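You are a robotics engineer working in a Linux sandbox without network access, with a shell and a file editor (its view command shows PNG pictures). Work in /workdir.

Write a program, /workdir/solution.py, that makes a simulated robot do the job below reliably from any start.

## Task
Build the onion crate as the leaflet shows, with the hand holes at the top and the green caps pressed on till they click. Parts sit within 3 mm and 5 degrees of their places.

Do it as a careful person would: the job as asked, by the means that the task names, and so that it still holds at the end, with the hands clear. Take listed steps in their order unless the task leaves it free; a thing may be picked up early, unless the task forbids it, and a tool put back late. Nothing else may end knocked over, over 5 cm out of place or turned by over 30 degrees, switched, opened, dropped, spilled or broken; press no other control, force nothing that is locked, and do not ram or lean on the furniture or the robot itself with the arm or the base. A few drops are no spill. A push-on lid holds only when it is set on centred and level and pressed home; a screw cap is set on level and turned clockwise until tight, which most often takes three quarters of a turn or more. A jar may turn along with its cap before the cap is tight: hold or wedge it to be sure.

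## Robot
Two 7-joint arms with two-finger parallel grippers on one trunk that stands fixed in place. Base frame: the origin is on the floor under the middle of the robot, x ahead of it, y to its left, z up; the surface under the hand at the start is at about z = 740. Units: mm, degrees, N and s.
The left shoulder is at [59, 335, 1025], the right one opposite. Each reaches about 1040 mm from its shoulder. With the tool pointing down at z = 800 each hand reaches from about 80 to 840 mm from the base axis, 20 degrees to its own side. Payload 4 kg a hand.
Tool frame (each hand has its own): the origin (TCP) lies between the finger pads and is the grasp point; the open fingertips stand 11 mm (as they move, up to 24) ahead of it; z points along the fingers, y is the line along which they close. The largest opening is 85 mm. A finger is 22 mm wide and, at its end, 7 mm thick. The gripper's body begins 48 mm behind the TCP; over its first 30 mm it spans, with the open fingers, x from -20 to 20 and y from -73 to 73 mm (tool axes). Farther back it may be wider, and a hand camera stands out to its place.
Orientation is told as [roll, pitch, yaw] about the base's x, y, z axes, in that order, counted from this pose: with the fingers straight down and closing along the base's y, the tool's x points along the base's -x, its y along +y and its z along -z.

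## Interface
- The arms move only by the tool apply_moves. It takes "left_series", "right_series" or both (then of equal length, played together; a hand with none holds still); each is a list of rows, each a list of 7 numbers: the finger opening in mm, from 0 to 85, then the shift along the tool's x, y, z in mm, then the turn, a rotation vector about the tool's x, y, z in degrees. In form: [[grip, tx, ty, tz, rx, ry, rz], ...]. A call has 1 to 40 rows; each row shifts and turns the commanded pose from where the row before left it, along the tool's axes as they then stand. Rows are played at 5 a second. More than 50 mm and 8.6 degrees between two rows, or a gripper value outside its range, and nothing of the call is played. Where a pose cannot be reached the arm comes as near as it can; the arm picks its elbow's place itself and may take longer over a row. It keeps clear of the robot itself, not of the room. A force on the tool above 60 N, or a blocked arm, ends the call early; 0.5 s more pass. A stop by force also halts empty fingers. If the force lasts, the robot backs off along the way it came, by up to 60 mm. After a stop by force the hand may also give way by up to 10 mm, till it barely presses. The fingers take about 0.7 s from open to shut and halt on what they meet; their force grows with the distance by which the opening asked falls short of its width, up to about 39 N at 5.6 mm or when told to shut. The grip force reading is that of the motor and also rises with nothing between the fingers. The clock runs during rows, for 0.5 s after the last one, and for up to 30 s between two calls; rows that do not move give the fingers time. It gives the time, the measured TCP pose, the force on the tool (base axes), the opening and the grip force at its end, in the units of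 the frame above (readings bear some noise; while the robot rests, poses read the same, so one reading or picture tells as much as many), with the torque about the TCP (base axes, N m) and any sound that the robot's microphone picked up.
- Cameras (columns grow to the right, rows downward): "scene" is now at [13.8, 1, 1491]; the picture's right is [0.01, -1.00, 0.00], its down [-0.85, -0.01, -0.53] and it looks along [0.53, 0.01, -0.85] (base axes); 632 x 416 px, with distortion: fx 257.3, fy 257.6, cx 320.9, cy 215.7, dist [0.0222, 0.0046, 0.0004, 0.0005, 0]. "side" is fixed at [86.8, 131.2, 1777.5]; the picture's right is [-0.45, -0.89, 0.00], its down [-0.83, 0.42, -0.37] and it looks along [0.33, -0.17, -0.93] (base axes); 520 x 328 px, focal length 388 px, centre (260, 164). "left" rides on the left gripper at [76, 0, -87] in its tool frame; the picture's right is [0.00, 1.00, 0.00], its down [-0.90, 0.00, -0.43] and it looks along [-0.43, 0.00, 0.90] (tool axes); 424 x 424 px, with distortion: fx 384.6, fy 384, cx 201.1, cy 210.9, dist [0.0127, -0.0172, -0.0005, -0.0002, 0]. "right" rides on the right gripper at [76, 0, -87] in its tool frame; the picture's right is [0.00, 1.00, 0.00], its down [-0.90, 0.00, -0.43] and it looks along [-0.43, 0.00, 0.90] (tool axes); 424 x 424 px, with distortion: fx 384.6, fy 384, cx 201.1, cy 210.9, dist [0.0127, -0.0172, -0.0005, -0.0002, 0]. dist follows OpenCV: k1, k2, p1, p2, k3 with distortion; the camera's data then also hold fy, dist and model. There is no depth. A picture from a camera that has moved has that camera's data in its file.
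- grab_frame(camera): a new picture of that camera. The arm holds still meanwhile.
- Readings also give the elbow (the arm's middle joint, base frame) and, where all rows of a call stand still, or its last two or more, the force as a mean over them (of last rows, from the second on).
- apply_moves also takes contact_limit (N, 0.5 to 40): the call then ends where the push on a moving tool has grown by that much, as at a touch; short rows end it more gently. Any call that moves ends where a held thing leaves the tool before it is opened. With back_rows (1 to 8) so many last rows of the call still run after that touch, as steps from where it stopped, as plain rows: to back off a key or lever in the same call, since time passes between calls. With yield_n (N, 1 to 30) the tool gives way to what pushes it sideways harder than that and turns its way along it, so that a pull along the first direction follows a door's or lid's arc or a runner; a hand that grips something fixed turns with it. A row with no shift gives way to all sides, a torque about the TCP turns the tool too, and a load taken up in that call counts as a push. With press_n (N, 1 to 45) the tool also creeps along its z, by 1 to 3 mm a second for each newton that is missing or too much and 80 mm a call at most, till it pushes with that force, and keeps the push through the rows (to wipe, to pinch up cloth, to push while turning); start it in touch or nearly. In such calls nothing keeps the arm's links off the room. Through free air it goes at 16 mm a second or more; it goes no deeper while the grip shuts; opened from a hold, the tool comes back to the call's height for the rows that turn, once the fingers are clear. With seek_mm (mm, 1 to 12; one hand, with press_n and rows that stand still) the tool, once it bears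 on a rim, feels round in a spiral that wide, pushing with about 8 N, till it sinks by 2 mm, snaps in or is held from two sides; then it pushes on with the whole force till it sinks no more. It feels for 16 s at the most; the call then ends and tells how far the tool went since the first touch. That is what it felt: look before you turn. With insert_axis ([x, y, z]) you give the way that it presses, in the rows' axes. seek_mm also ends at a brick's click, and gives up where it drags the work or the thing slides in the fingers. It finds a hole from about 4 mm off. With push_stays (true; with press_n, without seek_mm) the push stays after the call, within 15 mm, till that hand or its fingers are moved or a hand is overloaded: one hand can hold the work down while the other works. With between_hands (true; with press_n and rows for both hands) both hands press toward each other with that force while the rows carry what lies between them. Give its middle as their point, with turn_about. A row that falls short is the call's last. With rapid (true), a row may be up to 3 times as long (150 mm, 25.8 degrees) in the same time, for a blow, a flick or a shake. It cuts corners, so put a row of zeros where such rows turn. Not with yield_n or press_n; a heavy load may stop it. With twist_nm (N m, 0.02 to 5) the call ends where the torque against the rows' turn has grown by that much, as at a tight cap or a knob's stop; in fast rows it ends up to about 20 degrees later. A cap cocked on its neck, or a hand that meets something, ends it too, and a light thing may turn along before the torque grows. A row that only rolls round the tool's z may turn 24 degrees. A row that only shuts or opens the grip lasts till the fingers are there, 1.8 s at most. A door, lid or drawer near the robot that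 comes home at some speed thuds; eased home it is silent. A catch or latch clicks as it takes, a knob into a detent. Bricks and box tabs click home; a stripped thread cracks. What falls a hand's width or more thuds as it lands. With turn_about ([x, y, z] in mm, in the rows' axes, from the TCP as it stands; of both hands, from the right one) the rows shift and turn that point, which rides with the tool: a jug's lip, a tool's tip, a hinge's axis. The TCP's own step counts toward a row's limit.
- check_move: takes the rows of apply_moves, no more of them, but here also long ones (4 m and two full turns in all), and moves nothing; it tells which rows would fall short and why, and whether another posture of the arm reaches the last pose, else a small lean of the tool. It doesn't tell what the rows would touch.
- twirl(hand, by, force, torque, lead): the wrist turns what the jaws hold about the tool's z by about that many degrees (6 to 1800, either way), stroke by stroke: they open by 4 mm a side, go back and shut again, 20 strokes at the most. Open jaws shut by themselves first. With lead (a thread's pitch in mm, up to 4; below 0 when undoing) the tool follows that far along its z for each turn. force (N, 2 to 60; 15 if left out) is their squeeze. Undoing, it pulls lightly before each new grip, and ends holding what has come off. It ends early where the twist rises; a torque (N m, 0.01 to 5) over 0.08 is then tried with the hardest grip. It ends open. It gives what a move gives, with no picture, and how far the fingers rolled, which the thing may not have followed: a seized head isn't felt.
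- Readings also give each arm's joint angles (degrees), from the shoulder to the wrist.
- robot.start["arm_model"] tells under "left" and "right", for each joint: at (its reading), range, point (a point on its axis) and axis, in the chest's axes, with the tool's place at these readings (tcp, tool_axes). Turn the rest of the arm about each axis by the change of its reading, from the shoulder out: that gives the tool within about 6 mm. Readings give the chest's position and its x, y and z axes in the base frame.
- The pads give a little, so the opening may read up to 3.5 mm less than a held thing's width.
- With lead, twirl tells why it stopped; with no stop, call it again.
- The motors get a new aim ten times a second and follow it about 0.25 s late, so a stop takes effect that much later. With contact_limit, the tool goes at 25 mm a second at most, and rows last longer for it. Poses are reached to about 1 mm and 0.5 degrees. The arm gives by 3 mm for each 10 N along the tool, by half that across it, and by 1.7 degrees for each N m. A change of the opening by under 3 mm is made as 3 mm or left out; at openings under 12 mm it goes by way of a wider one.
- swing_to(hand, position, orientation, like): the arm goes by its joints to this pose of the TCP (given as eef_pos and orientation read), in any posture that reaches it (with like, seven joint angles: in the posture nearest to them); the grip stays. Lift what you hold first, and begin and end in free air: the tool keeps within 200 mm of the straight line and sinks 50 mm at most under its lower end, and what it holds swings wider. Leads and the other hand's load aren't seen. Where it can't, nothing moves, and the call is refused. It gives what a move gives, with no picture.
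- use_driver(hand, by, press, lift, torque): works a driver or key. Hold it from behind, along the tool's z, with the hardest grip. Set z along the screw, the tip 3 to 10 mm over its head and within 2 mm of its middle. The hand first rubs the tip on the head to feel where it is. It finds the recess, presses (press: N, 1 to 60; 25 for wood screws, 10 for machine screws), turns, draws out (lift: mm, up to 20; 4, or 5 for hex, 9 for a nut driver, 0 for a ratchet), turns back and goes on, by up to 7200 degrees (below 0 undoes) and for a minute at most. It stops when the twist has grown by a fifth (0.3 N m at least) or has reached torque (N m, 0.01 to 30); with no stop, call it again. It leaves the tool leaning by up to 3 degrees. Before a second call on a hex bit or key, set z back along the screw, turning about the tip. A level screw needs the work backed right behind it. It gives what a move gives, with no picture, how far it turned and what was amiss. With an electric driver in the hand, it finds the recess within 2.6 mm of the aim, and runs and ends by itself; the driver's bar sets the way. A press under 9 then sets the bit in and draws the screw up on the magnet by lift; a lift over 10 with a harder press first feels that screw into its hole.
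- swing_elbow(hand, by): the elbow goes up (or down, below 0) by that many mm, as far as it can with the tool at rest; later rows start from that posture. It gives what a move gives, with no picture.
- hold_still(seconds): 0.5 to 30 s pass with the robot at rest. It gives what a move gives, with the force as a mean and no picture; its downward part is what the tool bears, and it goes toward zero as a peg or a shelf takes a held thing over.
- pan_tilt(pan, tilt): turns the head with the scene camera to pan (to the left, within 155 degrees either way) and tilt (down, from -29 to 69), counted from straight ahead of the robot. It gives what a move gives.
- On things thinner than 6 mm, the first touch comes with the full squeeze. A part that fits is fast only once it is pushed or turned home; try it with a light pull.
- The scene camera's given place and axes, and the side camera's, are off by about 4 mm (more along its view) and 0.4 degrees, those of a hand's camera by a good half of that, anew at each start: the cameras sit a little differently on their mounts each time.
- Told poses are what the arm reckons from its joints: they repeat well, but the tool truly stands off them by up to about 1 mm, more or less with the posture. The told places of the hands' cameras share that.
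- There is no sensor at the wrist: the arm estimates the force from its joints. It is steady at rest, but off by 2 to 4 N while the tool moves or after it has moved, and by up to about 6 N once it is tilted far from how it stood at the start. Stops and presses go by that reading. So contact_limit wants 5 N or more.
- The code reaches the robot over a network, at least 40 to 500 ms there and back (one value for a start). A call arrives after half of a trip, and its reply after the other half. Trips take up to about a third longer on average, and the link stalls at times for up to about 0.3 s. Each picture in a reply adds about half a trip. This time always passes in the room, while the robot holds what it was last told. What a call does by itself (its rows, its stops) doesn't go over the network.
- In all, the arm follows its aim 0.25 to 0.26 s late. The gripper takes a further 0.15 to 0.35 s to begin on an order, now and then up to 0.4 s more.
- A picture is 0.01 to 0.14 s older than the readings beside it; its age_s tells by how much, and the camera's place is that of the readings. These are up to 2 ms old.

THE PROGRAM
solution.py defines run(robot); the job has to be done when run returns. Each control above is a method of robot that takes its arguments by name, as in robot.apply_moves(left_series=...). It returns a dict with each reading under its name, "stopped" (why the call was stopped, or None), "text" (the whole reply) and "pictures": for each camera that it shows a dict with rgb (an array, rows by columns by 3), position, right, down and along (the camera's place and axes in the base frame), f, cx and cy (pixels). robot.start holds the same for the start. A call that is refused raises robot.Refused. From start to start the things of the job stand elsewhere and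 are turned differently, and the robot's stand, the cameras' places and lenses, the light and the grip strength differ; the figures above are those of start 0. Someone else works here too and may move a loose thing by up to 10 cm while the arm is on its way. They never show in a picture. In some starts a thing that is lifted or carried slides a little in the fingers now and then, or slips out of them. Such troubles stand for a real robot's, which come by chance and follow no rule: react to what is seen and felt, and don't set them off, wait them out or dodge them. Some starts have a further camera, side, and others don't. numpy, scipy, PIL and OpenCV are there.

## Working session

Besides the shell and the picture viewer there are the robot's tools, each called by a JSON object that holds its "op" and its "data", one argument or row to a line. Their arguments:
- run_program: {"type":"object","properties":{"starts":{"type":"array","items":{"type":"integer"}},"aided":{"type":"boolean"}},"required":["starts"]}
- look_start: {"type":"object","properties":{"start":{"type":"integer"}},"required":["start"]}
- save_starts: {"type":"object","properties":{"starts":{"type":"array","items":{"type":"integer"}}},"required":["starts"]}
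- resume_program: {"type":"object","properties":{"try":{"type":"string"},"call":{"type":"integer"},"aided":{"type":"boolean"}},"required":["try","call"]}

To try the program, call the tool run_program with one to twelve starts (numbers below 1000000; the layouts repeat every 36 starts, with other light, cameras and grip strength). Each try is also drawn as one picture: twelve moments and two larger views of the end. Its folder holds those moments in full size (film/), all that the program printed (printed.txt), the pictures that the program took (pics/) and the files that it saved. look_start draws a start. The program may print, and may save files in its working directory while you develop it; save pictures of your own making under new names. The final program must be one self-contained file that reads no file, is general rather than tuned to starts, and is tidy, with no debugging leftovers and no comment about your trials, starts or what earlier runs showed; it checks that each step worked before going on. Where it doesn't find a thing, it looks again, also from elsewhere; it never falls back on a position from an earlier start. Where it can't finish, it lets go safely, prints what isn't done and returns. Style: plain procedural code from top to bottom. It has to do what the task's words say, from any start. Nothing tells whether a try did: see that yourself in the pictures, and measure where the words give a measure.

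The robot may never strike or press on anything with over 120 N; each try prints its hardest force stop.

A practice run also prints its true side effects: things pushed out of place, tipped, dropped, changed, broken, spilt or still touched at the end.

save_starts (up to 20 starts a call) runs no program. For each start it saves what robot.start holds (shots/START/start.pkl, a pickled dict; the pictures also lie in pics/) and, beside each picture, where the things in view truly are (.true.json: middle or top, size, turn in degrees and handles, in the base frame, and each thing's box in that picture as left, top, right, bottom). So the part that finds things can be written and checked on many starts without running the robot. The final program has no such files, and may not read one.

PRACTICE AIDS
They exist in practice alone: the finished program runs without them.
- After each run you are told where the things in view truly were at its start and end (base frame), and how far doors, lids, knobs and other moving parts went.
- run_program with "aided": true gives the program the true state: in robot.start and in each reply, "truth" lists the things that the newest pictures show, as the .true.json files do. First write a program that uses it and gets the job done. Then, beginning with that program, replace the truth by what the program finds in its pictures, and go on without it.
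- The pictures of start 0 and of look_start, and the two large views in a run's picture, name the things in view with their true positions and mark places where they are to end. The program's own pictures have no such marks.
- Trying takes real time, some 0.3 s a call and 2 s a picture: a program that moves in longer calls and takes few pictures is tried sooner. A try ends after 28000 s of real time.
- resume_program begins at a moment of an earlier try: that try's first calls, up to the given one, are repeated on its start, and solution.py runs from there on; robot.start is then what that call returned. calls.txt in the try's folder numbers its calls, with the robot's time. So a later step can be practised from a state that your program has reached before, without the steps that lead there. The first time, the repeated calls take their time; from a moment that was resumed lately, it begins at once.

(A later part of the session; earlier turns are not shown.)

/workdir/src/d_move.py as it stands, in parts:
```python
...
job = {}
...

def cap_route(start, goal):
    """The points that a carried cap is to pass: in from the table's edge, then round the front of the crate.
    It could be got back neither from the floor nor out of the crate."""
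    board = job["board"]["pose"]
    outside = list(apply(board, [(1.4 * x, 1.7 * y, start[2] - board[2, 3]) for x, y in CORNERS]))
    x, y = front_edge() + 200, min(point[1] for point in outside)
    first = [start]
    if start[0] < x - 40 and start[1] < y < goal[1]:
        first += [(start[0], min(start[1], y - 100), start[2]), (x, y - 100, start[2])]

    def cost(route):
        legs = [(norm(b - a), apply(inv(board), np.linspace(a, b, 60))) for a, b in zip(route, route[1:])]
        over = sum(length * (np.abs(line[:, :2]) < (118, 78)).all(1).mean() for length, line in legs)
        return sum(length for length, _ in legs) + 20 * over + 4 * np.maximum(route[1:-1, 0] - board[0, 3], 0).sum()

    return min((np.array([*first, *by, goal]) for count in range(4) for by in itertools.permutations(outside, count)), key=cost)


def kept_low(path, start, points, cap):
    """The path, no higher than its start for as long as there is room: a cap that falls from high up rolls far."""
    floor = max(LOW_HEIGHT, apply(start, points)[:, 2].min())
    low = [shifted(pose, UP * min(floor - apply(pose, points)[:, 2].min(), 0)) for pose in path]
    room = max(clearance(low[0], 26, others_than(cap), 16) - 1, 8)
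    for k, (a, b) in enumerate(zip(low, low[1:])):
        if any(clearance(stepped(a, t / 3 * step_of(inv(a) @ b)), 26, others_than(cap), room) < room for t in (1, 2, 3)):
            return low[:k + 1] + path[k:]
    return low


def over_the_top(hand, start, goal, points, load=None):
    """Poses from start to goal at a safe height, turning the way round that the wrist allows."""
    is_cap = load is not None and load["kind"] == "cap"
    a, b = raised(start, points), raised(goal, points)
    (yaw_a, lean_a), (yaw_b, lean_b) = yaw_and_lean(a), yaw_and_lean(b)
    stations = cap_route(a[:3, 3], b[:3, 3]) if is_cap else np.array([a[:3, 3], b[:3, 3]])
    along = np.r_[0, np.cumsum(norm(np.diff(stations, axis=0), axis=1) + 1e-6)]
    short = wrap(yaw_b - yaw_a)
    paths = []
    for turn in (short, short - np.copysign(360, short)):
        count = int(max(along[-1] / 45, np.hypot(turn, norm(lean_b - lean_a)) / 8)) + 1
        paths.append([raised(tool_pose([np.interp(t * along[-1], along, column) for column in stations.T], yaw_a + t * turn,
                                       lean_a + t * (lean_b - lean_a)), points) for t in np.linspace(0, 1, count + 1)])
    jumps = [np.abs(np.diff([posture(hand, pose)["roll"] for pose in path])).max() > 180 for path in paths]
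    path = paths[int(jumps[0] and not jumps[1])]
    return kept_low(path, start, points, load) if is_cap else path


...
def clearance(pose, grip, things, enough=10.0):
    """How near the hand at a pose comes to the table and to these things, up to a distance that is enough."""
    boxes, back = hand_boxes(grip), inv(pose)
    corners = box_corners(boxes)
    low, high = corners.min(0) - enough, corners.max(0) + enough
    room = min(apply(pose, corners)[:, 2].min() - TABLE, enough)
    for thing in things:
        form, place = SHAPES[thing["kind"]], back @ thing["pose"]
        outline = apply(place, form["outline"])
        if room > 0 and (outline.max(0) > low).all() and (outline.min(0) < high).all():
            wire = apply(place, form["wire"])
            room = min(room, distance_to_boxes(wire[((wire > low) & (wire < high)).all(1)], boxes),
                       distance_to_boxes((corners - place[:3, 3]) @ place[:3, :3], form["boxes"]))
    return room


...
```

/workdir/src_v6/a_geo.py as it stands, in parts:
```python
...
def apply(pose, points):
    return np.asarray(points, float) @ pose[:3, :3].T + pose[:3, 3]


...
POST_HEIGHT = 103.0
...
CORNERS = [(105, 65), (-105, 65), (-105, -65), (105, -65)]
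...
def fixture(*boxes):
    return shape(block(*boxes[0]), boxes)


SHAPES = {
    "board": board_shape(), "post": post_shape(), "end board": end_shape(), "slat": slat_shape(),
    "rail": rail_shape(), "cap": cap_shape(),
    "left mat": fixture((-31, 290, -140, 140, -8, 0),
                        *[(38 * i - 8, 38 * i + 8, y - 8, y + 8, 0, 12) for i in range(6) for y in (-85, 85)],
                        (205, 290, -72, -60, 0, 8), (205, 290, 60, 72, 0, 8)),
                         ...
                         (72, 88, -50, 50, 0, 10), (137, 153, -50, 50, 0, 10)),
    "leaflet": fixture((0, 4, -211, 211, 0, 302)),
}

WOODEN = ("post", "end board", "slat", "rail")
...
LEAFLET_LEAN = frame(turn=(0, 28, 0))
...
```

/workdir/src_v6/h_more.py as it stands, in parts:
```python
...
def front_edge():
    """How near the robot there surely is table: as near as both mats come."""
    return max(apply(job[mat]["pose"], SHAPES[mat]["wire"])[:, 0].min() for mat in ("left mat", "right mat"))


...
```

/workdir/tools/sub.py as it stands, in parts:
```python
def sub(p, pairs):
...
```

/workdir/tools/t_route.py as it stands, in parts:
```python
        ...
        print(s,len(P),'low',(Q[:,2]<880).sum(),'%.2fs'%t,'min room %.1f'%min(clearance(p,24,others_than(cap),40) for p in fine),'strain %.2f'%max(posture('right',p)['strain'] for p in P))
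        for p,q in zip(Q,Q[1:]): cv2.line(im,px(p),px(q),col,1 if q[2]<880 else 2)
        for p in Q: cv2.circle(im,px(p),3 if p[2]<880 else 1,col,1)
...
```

View /workdir/view/a.png

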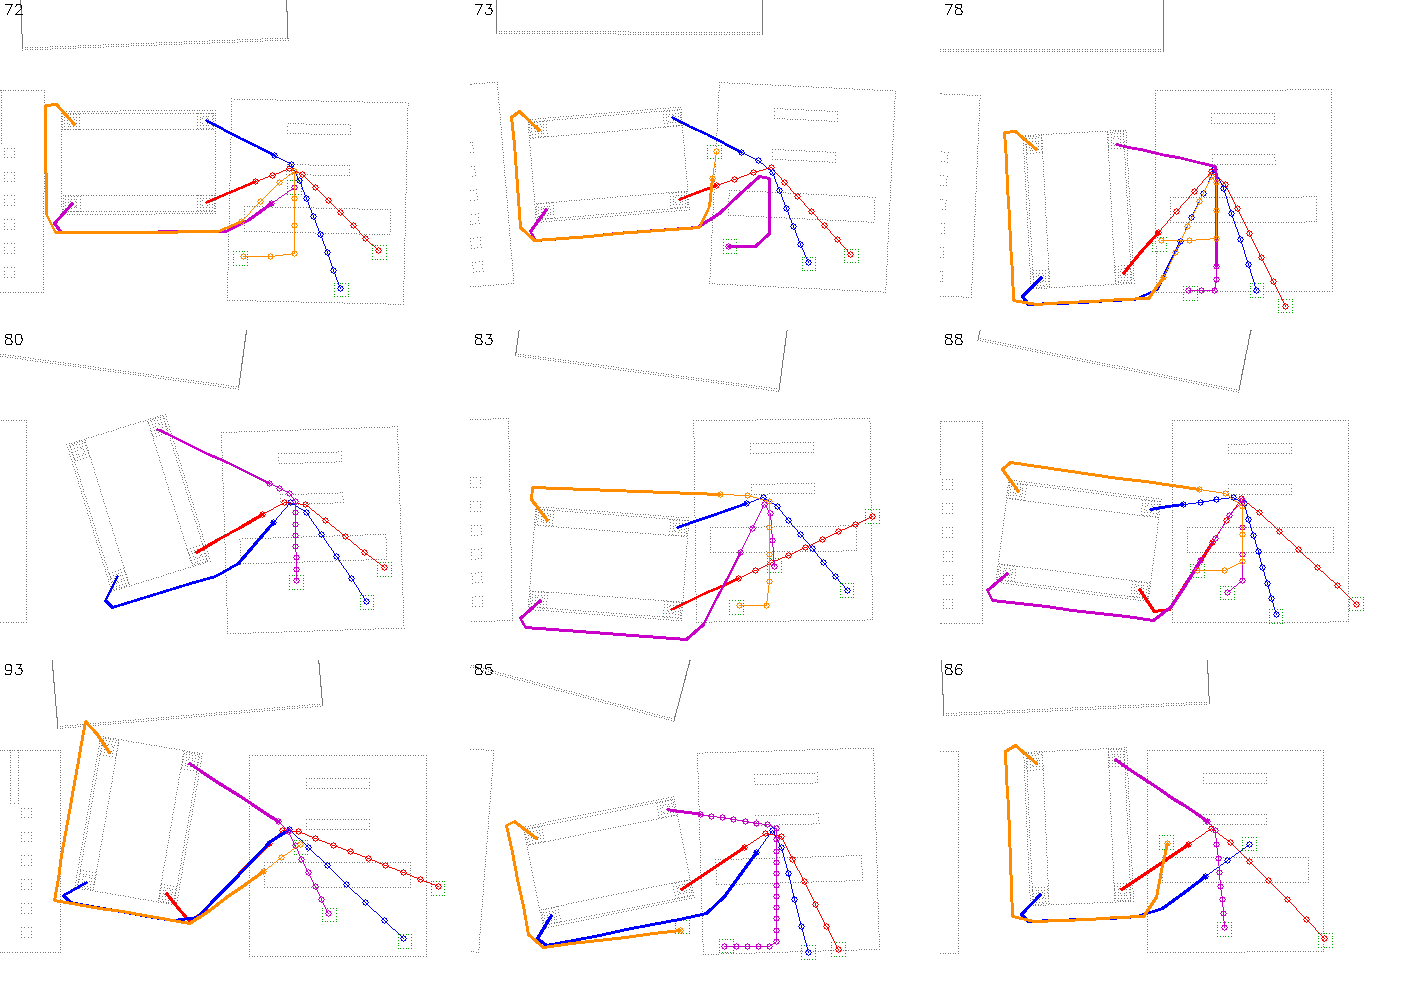

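```bash
cd /workdir && cat > /tmp/e.py <<'E'
exec(open('tools/sub.py').read())
sub('d_move.py',[
(('def cap_route(','def kept_low('),'''def chance_of_loss(points):
    """How likely a cap that fell at these points could not be got back: out of the crate, from the
    floor, or from between the crate and the leaflet."""
    inside = (np.abs(apply(inv(job["board"]["pose"]), points)[:, :2]) < (118, 78)).all(1)
    to_the_edge = points[:, 0] - front_edge()
    to_the_leaflet = -apply(LEAFLET_LEAN @ inv(job["leaflet"]["pose"]), points)[:, 0]
    return (0.03 + 0.6 * inside + 0.45 * np.clip((110 - to_the_edge) / 130, 0, 1) ** 2
            + 0.3 * np.clip((170 - to_the_leaflet) / 120, 0, 1) ** 2)


def cap_route(hand, start, goal):
    """The points that a carried cap is to pass: in from the table's edge, then the safest way round the crate."""
    board, shoulder = job["board"]["pose"], job[hand]["shoulder"]
    outside = apply(board, [(1.4 * x, 1.7 * y, start[2] - board[2, 3]) for x, y in CORNERS])
    x, y = front_edge() + 200, outside[:, 1].min()
    first = [start]
    if start[0] < x - 40 and start[1] < y < goal[1]:
        first += [(start[0], min(start[1], y - 100), start[2]), (x, y - 100, start[2])]
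    near = [point for point in outside if norm(point - shoulder) < max(norm(goal - shoulder), 680)]
    routes = [np.array([*first, *by, goal]) for count in range(3) for by in itertools.permutations(near, count)]
    return min(routes, key=lambda route: sum(norm(b - a) * chance_of_loss(np.linspace(a, b, 60)).mean()
                                             for a, b in zip(route, route[1:])))


'''),
('cap_route(a[:3, 3], b[:3, 3])','cap_route(hand, a[:3, 3], b[:3, 3])'),
('''    """How near the hand at a pose comes to the table and to these things, up to a distance that is enough."""''',
'''    """How near the hand at a pose comes to the table and to these things, up to a distance that is enough.
    The hand comes from above, so a rail on the crate counts as a wall."""'''),
('''        form, place = SHAPES[thing["kind"]], back @ thing["pose"]
''','''        form = SHAPES["wall" if thing["kind"] == "rail" and thing.get("placed") else thing["kind"]]
        place = back @ thing["pose"]
'''),
])
sub('a_geo.py',[
('''    "leaflet": fixture((0, 4, -211, 211, 0, 302)),
''','''    "leaflet": fixture((0, 4, -211, 211, 0, 302)),
    "wall": fixture((-120, 120, -13, 13, -POST_HEIGHT, 10)),
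'''),
])
E
python3 /tmp/e.py && tools/build.sh dev && sed -i "s/        for p,q in zip(Q,Q\[1:\])/        r=[clearance(p,24,others_than(cap),40) for p in fine]; k=int(np.argmin(r)); r[k]<8 and print('    at',k\/8,[t['kind'] for t in others_than(cap) if clearance(fine[k],24,[t])<8])\n&/" tools/t_route.py && python3 tools/t_route.py
```

```text
2380 solution.py
72 14 low 10 0.04s min room 17.3 strain 0.00
72 14 low 9 0.03s min room 25.0 strain 0.00
72 13 low 2 0.02s min room 16.7 strain 0.00
72 21 low 9 0.04s min room 9.6 strain 0.24
73 13 low 10 0.04s min room 16.9 strain 0.00
73 13 low 8 0.03s min room 30.1 strain 0.00
73 18 low 1 0.02s min room 11.6 strain 0.00
73 16 low 2 0.02s min room 15.5 strain 0.00
78 13 low 10 0.04s min room 26.1 strain 0.00
78 16 low 9 0.04s min room 18.7 strain 0.00
78 22 low 5 0.03s min room 12.2 strain 0.00
78 14 low 8 0.04s min room 22.9 strain 0.43
80 11 low 7 0.03s min room 30.5 strain 0.00
80 14 low 7 0.03s min room 27.1 strain 0.00
80 23 low 11 0.04s min room 19.1 strain 0.00
83 14 low 9 0.03s min room 23.8 strain 0.00
83 14 low 9 0.03s min room 32.5 strain 0.00
83 18 low 4 0.02s min room 30.5 strain 0.09
83 15 low 8 0.04s min room 22.8 strain 0.41
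88 15 low 10 0.03s min room 19.7 strain 0.00
88 15 low 12 0.04s min room 22.1 strain 0.00
88 17 low 7 0.03s min room 22.0 strain 0.00
88 15 low 7 0.02s min room 13.3 strain 0.05
93 20 low 11 0.04s min room 25.0 strain 0.00
93 20 low 7 0.03s min room 24.3 strain 0.00
93 16 low 8 0.03s min room 25.0 strain 0.00
93 24 low 3 0.03s min room 27.8 strain 1.33
85 12 low 8 0.02s min room 32.3 strain 0.00
85 17 low 7 0.02s min room 20.1 strain 0.18
85 27 low 23 0.09s min room 16.4 strain 0.00
85 14 low 1 0.02s min room 28.1 strain 0.41
86 12 low 8 0.02s min room 18.0 strain 0.00
86 13 low 3 0.01s min room 32.5 strain 0.00
86 18 low 9 0.03s min room 18.8 strain 0.00
86 25 low 1 0.01s min room 6.3 strain 1.14
    at 0.0 ['rail']
```

View /workdir/view/a.png

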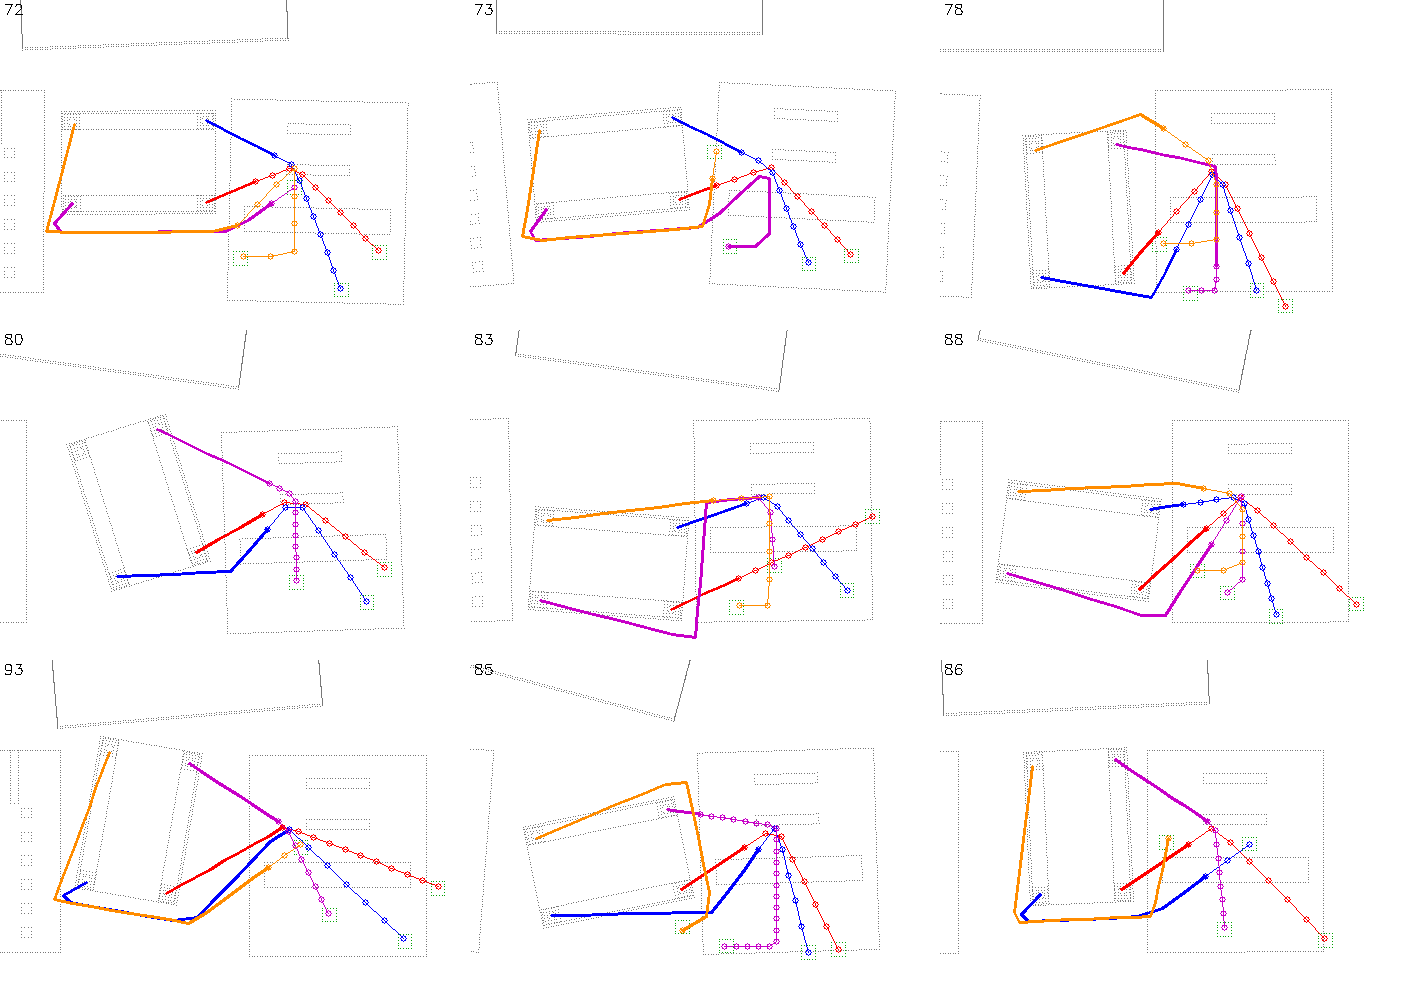

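```bash
cd /workdir; ls; ls runs | tail -5; cat tools/build.sh; wc -l src/*.py solution.py
```

```text
__pycache__
pics
runs
shots
solution.py
src
src_v1
src_v2
src_v3
src_v4
src_v5
src_v6
start0
tools
view
025_start86
025_start88
025_start92
025_start93
025_start94
#!/bin/bash
# build.sh [final]
cd /workdir
if [ "$1" = final ]; then cat src/[a-z]_*.py | grep -v '#DEV' > solution.py; else cat src/[a-z]_*.py src/dev.py $2 > solution.py; fi
python3 -m py_compile solution.py && wc -l solution.py
   253 src/a_geo.py
   305 src/b_vis.py
   150 src/c_find.py
   355 src/d_move.py
    80 src/dev.py
   125 src/e_job.py
   211 src/f_take.py
   256 src/g_put.py
   295 src/h_more.py
   161 src/i_lost.py
   189 src/z_run.py
  2380 solution.py
  4760 total
```

```bash
cd /workdir; cat src/d_move.py
```

```text
# ---------------------------------------------------------------- moving

OTHER = {"left": "right", "right": "left"}
SIDE = {"left": 1, "right": -1}
SAFE_HEIGHT = TABLE + 168
LOW_HEIGHT = TABLE + 42
AT_THE_SIDE = {"left": ([400.0, 520.0, TABLE + 340], 90), "right": ([400.0, -520.0, TABLE + 340], -90)}
HOME_JOINTS = {"left": [-13, 31, -50, 81, 24, 79, 90], "right": [2, 21, -38, 83, 13, 80, 90]}

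job = {}


class Setback(Exception):
    """A step has not worked and must be started afresh."""


def tool_pose(position, yaw=0.0, lean=(0, 0)):
    """A tool pose that points down, leant about its level axes and then turned by yaw."""
    pose = level(*position, yaw) @ frame(turn=(*lean, 0))
    pose[:3, :3] = pose[:3, :3] @ FINGERS_DOWN
    return pose


def yaw_and_lean(pose):
    x, y, z, w = Rotation.from_matrix(pose[:3, :3] @ FINGERS_DOWN).as_quat()
    yaw = np.degrees(2 * np.arctan2(z, w))
    rest = level(0, 0, 0, -yaw)[:3, :3] @ pose[:3, :3] @ FINGERS_DOWN
    return yaw, Rotation.from_matrix(rest).as_rotvec(degrees=True)[:2]


def measured(hand):
    pose = frame(job["now"][hand + "_eef_pos"])
    pose[:3, :3] = Rotation.from_euler("xyz", job["now"][hand + "_orientation"], degrees=True).as_matrix() @ FINGERS_DOWN
    return pose


def opening(hand):
    return job["now"][hand + "_finger_gap"]


def posture(hand, pose):
    """The arm's wrist and elbow for a tool pose, its last joint's angle, and how near its limits it is."""
    shoulder = job[hand]["shoulder"]
    wrist = pose[:3, 3] - 310 * pose[:3, 2]
    span = norm(wrist - shoulder)
    way = (wrist - shoulder) / span
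    along = min((421 ** 2 - 314 ** 2 + span ** 2) / (2 * span), 421)
    outward = unit(np.array([-way[1], way[0], 0]))
    raised = UP / norm(way[:2]) - way * way[2] / norm(way[:2])
    elbow = shoulder + along * way + np.sqrt(421 ** 2 - along ** 2) * (0.97 * raised + 0.24 * SIDE[hand] * outward)
    forearm = unit(wrist - elbow) @ pose[:3, :3]
    pitch, roll = np.degrees(np.arccos(forearm[2])), np.degrees(np.arctan2(forearm[1], forearm[0]))
    over = np.array([(span - 680) / 45, (280 - span) / 33, (pitch - 98) / 16, (35 - pitch) / 20, (abs(roll) - 135) / 25])
    return {"wrist": wrist, "elbow": elbow, "roll": roll, "strain": max(over.max(), 0)}


def arms_apart(hand, pose, other_pose):
    """About how much room there is between the two arms with their tools at these poses."""
    arms = []
    for name, tool in ((hand, pose), (OTHER[hand], other_pose)):
        arm = posture(name, tool)
        arms.append(np.vstack([apply(tool, [(0, 0, -20), (55, 0, -100), (0, 0, -90), (10, 0, -200)]),
                               np.linspace(arm["wrist"], arm["elbow"], 5)]))
    return norm(arms[0][:, None] - arms[1], axis=2).min() - 130


def load_points(kind, in_hand):
    """The corners of a held part in the tool frame, with room for it to slide a little."""
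    return apply(in_hand, box_corners(SHAPES[kind]["bounds"])) + (0, 0, 12)


def underside(hand):
    """Points in the tool frame that tell how low the hand and what it holds reach."""
    points = box_corners(hand_boxes(opening(hand)))
    part = job[hand]["holds"]
    if part is None:
        return np.vstack([points, box_corners(hand_boxes(job[hand]["grip"]))])
    return np.vstack([points, load_points(part["kind"], job[hand]["in hand"])])


def raised(pose, points):
    """The pose, lifted as far as needed to keep these points above everything on the table."""
    return shifted(pose, UP * max(SAFE_HEIGHT - apply(pose, points)[:, 2].min(), 0))


def chance_of_loss(points):
    """How likely a cap that fell at these points could not be got back: out of the crate, from the
    floor, or from between the crate and the leaflet."""
    inside = (np.abs(apply(inv(job["board"]["pose"]), points)[:, :2]) < (118, 78)).all(1)
    to_the_edge = points[:, 0] - front_edge()
    to_the_leaflet = -apply(LEAFLET_LEAN @ inv(job["leaflet"]["pose"]), points)[:, 0]
    return (0.03 + 0.6 * inside + 0.45 * np.clip((110 - to_the_edge) / 130, 0, 1) ** 2
            + 0.3 * np.clip((170 - to_the_leaflet) / 120, 0, 1) ** 2)


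def cap_route(hand, start, goal):
    """The points that a carried cap is to pass: in from the table's edge, then the safest way round the crate."""
    board, shoulder = job["board"]["pose"], job[hand]["shoulder"]
    outside = apply(board, [(1.4 * x, 1.7 * y, start[2] - board[2, 3]) for x, y in CORNERS])
    x, y = front_edge() + 200, outside[:, 1].min()
    first = [start]
    if start[0] < x - 40 and start[1] < y < goal[1]:
        first += [(start[0], min(start[1], y - 100), start[2]), (x, y - 100, start[2])]
    near = [point for point in outside if norm(point - shoulder) < max(norm(goal - shoulder), 680)]
    routes = [np.array([*first, *by, goal]) for count in range(3) for by in itertools.permutations(near, count)]
    return min(routes, key=lambda route: sum(norm(b - a) * chance_of_loss(np.linspace(a, b, 60)).mean()
                                             for a, b in zip(route, route[1:])))


def kept_low(path, start, points, cap):
    """The path, no higher than its start for as long as there is room: a cap that falls from high up rolls far."""
    floor = max(LOW_HEIGHT, apply(start, points)[:, 2].min())
    low = [shifted(pose, UP * min(floor - apply(pose, points)[:, 2].min(), 0)) for pose in path]
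    room = max(clearance(low[0], 26, others_than(cap), 16) - 1, 8)
    for k, (a, b) in enumerate(zip(low, low[1:])):
        if any(clearance(stepped(a, t / 3 * step_of(inv(a) @ b)), 26, others_than(cap), room) < room for t in (1, 2, 3)):
            return low[:k + 1] + path[k:]
    return low


def over_the_top(hand, start, goal, points, load=None):
    """Poses from start to goal at a safe height, turning the way round that the wrist allows."""
    is_cap = load is not None and load["kind"] == "cap"
    a, b = raised(start, points), raised(goal, points)
    (yaw_a, lean_a), (yaw_b, lean_b) = yaw_and_lean(a), yaw_and_lean(b)
    stations = cap_route(hand, a[:3, 3], b[:3, 3]) if is_cap else np.array([a[:3, 3], b[:3, 3]])
    along = np.r_[0, np.cumsum(norm(np.diff(stations, axis=0), axis=1) + 1e-6)]
    short = wrap(yaw_b - yaw_a)
    paths = []
    for turn in (short, short - np.copysign(360, short)):
        count = int(max(along[-1] / 45, np.hypot(turn, norm(lean_b - lean_a)) / 8)) + 1
        paths.append([raised(tool_pose([np.interp(t * along[-1], along, column) for column in stations.T], yaw_a + t * turn,
                                       lean_a + t * (lean_b - lean_a)), points) for t in np.linspace(0, 1, count + 1)])
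    jumps = [np.abs(np.diff([posture(hand, pose)["roll"] for pose in path])).max() > 180 for path in paths]
    path = paths[int(jumps[0] and not jumps[1])]
    return kept_low(path, start, points, load) if is_cap else path


def rows_through(start, poses, grip, stride=48.0, turn=8.4):
    """Rows that lead from a pose through the given ones in straight lines."""
    rows = []
    for pose in poses:
        step = step_of(inv(start) @ pose)
        count = int(np.ceil(max(norm(step[:3]) / stride, norm(step[3:]) / turn) - 1e-3))
        for k in range(count):
            shift = frame(turn=-step[3:] * k / count)[:3, :3] @ step[:3] / count
            rows.append([float(v) for v in (grip, *shift, *step[3:] / count)])
        start = pose if count else start
    return rows


def can_reach(hand, poses):
    """Whether the arm can pass through these poses from where it is."""
    rows = rows_through(job[hand]["aim"], poses, job[hand]["grip"], 1000, 90)
    reply = job["robot"].check_move(**{hand + "_series": rows}) if rows else {}
    if reply.get(hand + " hand would fall short"): log("   check", hand, len(rows), reply.get(hand + " hand would fall short")[:110])  #DEV
    return not reply.get(hand + " hand would fall short")


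def is_astray(hand, distance, angle):
    off = step_of(inv(job[hand]["aim"]) @ measured(hand))
    return norm(off[:3]) > distance or norm(off[3:]) > angle


def is_holding(hand):
    return abs(opening(hand) - job[hand]["width"] + 0.5) < 3


def move(hand, poses, stride=48.0, rest=0, **options):
    """Move through poses and then rest for some rows. Returns whether the hand got there."""
    state = job[hand]
    rows = rows_through(state["aim"], poses, state["grip"], stride) + [[float(state["grip"])] + [0.0] * 6] * rest
    for first in range(0, len(rows), 40):
        trail = list(itertools.accumulate(np.array(rows[first:first + 40])[:, 1:], stepped, initial=state["aim"]))
        reply = job["now"] = job["robot"].apply_moves(**{hand + "_series": rows[first:first + 40]}, **options)
        job["heard"] += str(reply.get("heard", ""))
        note_reply(hand)  #DEV
        arrived = not reply["stopped"] and not any("out of reach" in key for key in reply)
        touched = options and reply["stopped"] and "measured" not in reply["stopped"]
        state["aim"] = trail[-1] if arrived else point_on_line(trail, measured(hand)) if touched else measured(hand)
        if not options and is_astray(hand, 5, 2):
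            job["now"] = job["robot"].hold_still(seconds=0.8)
            if is_astray(hand, 5, 2):
                log("   resync", hand, step_of(inv(state["aim"]) @ measured(hand)))  #DEV
                state["aim"], arrived = measured(hand), arrived and not is_astray(hand, 14, 5)
        if state["holds"] is not None and not is_holding(hand):
            raise Setback(f"the {state['holds']['kind']} slipped from the fingers")
        if not arrived:
            return False
    return True


def point_on_line(trail, pose):
    """The pose on the line of a straight trail that is nearest to the given one."""
    nearest = min(trail, key=lambda other: norm((other - pose)[:3, 3]))
    way = unit((trail[-1] - trail[0])[:3, 3])
    return shifted(nearest, way * (way @ (pose - nearest)[:3, 3]))


def set_grip(hand, grip):
    job[hand]["grip"] = grip
    return move(hand, [], rest=4)


def move_by(hand, shift, **options):
    return move(hand, [shifted(job[hand]["aim"], shift)], **options)


def rise(hand):
    """Straight up, till the hand and what it holds are above everything on the table."""
    return move(hand, [raised(job[hand]["aim"], underside(hand))], rest=2)


def park(hand):
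    """Out to the hand's own side, clear of the scene camera's view and of the other arm."""
    arrived = move(hand, over_the_top(hand, job[hand]["aim"], tool_pose(*AT_THE_SIDE[hand]), underside(hand)))
    at_ease = np.abs(np.subtract(job["now"][hand + "_joint angles"], job[hand]["home"])).max() < 50
    if not (arrived and at_ease or swing_home(hand) or arrived):
        raise Setback(f"the {hand} arm did not get to the side")


def swing_home(hand):
    """By the joints to the side, in the posture from which the wrist turns freely. Returns whether there was a way."""
    position, yaw = AT_THE_SIDE[hand]
    for height in (position[2], position[2] + 120):
        move_by(hand, UP * max(height - job[hand]["aim"][2, 3], 0))
        try:
            job["now"] = job["robot"].swing_to(hand=hand, position=position, orientation=[0, 0, yaw], like=HOME_JOINTS[hand])
        except job["robot"].Refused:
            log("   NO SWING", hand, job["now"][hand + "_joint angles"])  #DEV
            continue
        job[hand].update(aim=tool_pose(position, yaw), home=job["now"][hand + "_joint angles"])
        log("   home", hand, job["now"][hand + "_joint angles"])  #DEV
        return True
    return False


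def travel(hand, goal, rest=0):
    """To a pose, over the top of everything; if the arm sticks on the way, anew from the side."""
    for last_try in (False, True):
        path = over_the_top(hand, job[hand]["aim"], goal, underside(hand), job[hand]["holds"])
        if move(hand, path, rest=rest) and (norm(path[-1] - goal) < 0.1 or move(hand, [goal], stride=25, rest=rest)):
            return True
        if not last_try:
            park(hand)
    return False


def clearance(pose, grip, things, enough=10.0):
    """How near the hand at a pose comes to the table and to these things, up to a distance that is enough.
    The hand comes from above, so a rail on the crate counts as a wall."""
    boxes, back = hand_boxes(grip), inv(pose)
    corners = box_corners(boxes)
    low, high = corners.min(0) - enough, corners.max(0) + enough
    room = min(apply(pose, corners)[:, 2].min() - TABLE, enough)
    for thing in things:
        form = SHAPES["wall" if thing["kind"] == "rail" and thing.get("placed") else thing["kind"]]
        place = back @ thing["pose"]
        outline = apply(place, form["outline"])
        if room > 0 and (outline.max(0) > low).all() and (outline.min(0) < high).all():
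            wire = apply(place, form["wire"])
            room = min(room, distance_to_boxes(wire[((wire > low) & (wire < high)).all(1)], boxes),
                       distance_to_boxes((corners - place[:3, 3]) @ place[:3, :3], form["boxes"]))
    return room


def is_inside(part, things, depth):
    """Whether a part reaches deeper than this into one of these things, above the mats."""
    wire = apply(part["pose"], SHAPES[part["kind"]]["wire"])
    wire = wire[wire[:, 2] > MAT - depth]
    return any(distance_to_boxes(apply(inv(thing["pose"]), wire), SHAPES[thing["kind"]]["boxes"] + (depth, -depth) * 3) == 0
               for thing in things)


# ---------------------------------------------------------------- looking

def look(camera):
    """A new picture. A hand's picture also tells where its tool, and so what it holds, truly is."""
    reply = job["robot"].grab_frame(camera=camera)
    job["truth"] = reply.get("truth", [])  #DEV
    picture = reply["pictures"][camera]
    view = make_view(camera, picture, job[camera]["correction"] if camera in OTHER else np.eye(4), job["things"], [])
    for hand in OTHER:
        boxes = hand_boxes(opening(hand))
        if hand == camera:
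            view["tool"] = view["told"] @ inv(CAMERA_ON_TOOL)
            view["hands"].append((view["tool"], boxes[:10]))
        else:
            view["hands"].append((measured(hand), boxes))
    return view


def aimed_at(target, distance, yaw, lean):
    """The tool pose that puts the target in the middle of its camera's picture."""
    camera = tool_pose((0, 0, 0), yaw, lean) @ CAMERA_ON_TOOL
    return tool_pose(target - distance * camera[:3, 2] - camera[:3, 3], yaw, lean)


def go_to_view(hand, target, distance, misfit, others=None):
    """Bring a hand's camera to a good place to see a target from; misfit rates a line of sight."""
    others = [job[OTHER[hand]]["aim"]] if others is None else others
    points = underside(hand)
    here = posture(hand, job[hand]["aim"])["roll"]
    camera = job[hand]["aim"] @ CAMERA_ON_TOOL
    sight = target - camera[:3, 3]
    choices = []
    if angle_between(sight, camera[:3, 2]) < 11 and norm(sight) > distance - 50:
        choices.append((misfit(unit(sight)) + abs(norm(sight) - distance) / 100, job[hand]["aim"]))
    for yaw, lean_x, lean_y in itertools.product(range(0, 360, 15), (-36, -18, 0, 18, 36), (-45, -30, -15, 0, 15, 30)):
        nearest = aimed_at(target, distance, yaw, (lean_x, lean_y))
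        sight = (nearest @ CAMERA_ON_TOOL)[:3, 2]
        cost = misfit(sight) + np.hypot(lean_x, lean_y) / 100
        for farther in (0, 70, 140):
            pose = shifted(nearest, -farther * sight)
            arm = posture(hand, pose)
            if arm["strain"] < 0.8 and apply(pose, points)[:, 2].min() > SAFE_HEIGHT - 2:
                effort = 2 * arm["strain"] ** 2 + abs(arm["roll"] - here) / 400 + norm((pose - job[hand]["aim"])[:3, 3]) / 1000
                choices.append((cost + farther / 100 + effort, pose))
    for last_try in (False, True):
        clear = (pose for _, pose in sorted(choices, key=lambda choice: choice[0])
                 if min(arms_apart(hand, pose, other) for other in others) > 50
                 and clearance(pose, 85, [job["leaflet"]], 31) > 30)
        for pose in itertools.islice(clear, 6):
            if can_reach(hand, thinned(over_the_top(hand, job[hand]["aim"], pose, points))):
                return travel(hand, pose, rest=2)
        if not last_try:
            park(hand)
    return False


def views_round(target, distance, slant):
    """Pictures of a place from four sides, taken by the nearer hand at this slant from straight down."""
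    hand = "left" if target[1] > 0 else "right"
    park(OTHER[hand])
    job[hand]["grip"] = 85
    ahead = np.degrees(np.arctan2(*(target - job[hand]["shoulder"])[1::-1]))
    views = []
    for side in (45, 135, 225, 315)[::1 if posture(hand, job[hand]["aim"])["roll"] < 0 else -1]:
        wanted = (level(0, 0, 0, ahead + side) @ frame(turn=(0, -slant, 0)))[:3, :3] @ -UP

        def misfit(sight):
            eye = {"pose": frame(target - distance * sight), "hands": [], "parts": crate_parts() + [job["leaflet"]]}
            off = angle_between(sight, wanted)
            return (off / 20) ** 2 + (4 if off > 60 or not unhidden(eye, target[None])[0] else 0)

        if go_to_view(hand, target, distance, misfit):
            views.append(look(hand))
            log("   view", hand, side, int(angle_between(views[-1]["pose"][:3, 2], wanted)), int(posture(hand, job[hand]["aim"])["roll"]))  #DEV
    return views


def thinned(path):
    return path[:-1:4] + path[-1:]
```

```bash
cd /workdir; tools/build.sh dev; cat src/dev.py; cat tools/ev.sh; ps aux | grep python | head
```

```text
2380 solution.py


# ---- development hooks
import pickle, time
np.set_printoptions(precision=2, suppress=True, linewidth=200)
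LOG = open("log.txt", "w")
KEPT = [0]
def log(*a):
    print("%6.1f" % job["now"]["time_s"], *[round(float(x), 2) if isinstance(x, (float, np.floating)) else x for x in a], file=LOG, flush=True)
def keep(name, views):
    KEPT[0] += 1
    slim = lambda p: {k: v for k, v in p.items() if k in ("kind", "pose", "found", "shown", "placed")}
    out = []
    for v in views:
        d = {k: x for k, x in v.items() if k not in ("image", "parts", "edge maps", "colours")}
        d["png"] = cv2.imencode(".png", np.round(v["image"] * 255).astype(np.uint8))[1]
        d["parts"] = [slim(p) for p in v["parts"]]
        out.append(d)
    pickle.dump(out, open("k%03d_%s.pkl" % (KEPT[0], name.replace(" ", "_")), "wb"))

def note_reply(hand):
    r = job["now"]
    for key in set(r) - set(job["robot"].start):
        if not any(w in key for w in ("mean force", "joints allow", "stopped in row", "truth", "stops so far")): log("   NEW", key, str(r[key])[:150])
    if r["stopped"] and "as much as was asked" not in r["stopped"]: log("   STOP", r["stopped"][:200])
def truth_near(kind, point, reply=None):
    name = {"post": "corner post", "rail": "top rail", "cap": "ball cap", "board": "bottom board"}.get(kind, kind)
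    t = [x for x in job.get("truth", []) if x["name"] == name]
    if not t: return None
    t = min(t, key=lambda x: norm(np.array(x["centre"]) - point))
    return np.array(t["centre"]) - point, t["yaw"], t["tilt"]
RESUME, DROP = None, {}
def checkpoint(steps):
    state = {k: v for k, v in job.items() if k not in ("robot", "now", "truth")}
    n = job["robot"].calls
    pickle.dump((state, steps), open("s%04d.pkl" % n, "wb"))
    log("CHECKPOINT call", n, steps[0][0]["kind"], len(steps[0]), "cpu", time.process_time())
def resume(steps):
    return job.pop("steps", steps)
class Proxy:
    def __init__(self, robot):
        self.robot, self.calls, self.start, self.Refused = robot, 0, robot.start, robot.Refused
        self.rng = np.random.default_rng(int(time.time() * 1000) % 1000003)
    def __getattr__(self, name):
        def call(**k):
            self.calls += 1
            return getattr(self.robot, name)(**k)
        return call
    def apply_moves(self, **k):
        self.calls += 1
        hand = "left" if "left_series" in k else "right"
        rows, part = k[hand + "_series"], job[hand]["holds"]
        if part is not None and DROP and rows[0][0] == 0:
            if "drop" not in part:
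                part["drop"] = self.rng.integers(*DROP.get("rows", (3, 42))) if self.rng.random() < DROP.get(part["kind"], 0) else 1e9
            if part["drop"] < len(rows) and (part["pose"][2, 3] > 880 or "contact_limit" not in k):
                n, part["drop"] = int(part["drop"]), 1e9
                wide = float(job[hand]["width"] + 8)
                on = (rows + [[0.0] * 7] * 2)[n:n + 2]
                new = rows[:n] + [[wide] + r[1:] for r in on] + [[wide] + [0.0] * 6] * 3 + [[0.0] * 7] * 4
                for first in range(0, len(new), 40):
                    r = dict(self.robot.apply_moves(**{hand + "_series": new[first:first + 40]}))
                self.calls += first // 40
                log("INJECTED drop of", part["kind"], r[hand + "_eef_pos"], "on board", apply(inv(job["board"]["pose"]), r[hand + "_eef_pos"]), r.get("heard"))
                r["stopped"] = "the held thing left the tool; the commanded pose is now the measured one"
                return r
            part["drop"] -= len(rows) * (part["drop"] >= len(rows))
        return self.robot.apply_moves(**k)
_run = run
def run(robot):
    global wake_up, get_ready
    robot = Proxy(robot)
    if RESUME:
        def wake_up(robot):
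            state, steps = pickle.load(open("/workdir/runs/%s/s%04d.pkl" % RESUME, "rb"))
            job.update(state, robot=robot, steps=steps)
            robot.calls = RESUME[1]
            robot.start = job["now"] = robot.hold_still(seconds=0.5)
        get_ready = lambda *a: True
    _run(robot)
#!/bin/bash
grep -hE "INJECTED|SETBACK|FOUND|PINCH|SLIDE|inspect|TRACE|PASS|held out|take over|turn |^ *[0-9.]+ cap |STOP|then|draw" "$@" | cut -c1-210
agent    14965  0.0  0.0   4320  2576 ?        S    23:16   0:00 grep python
```

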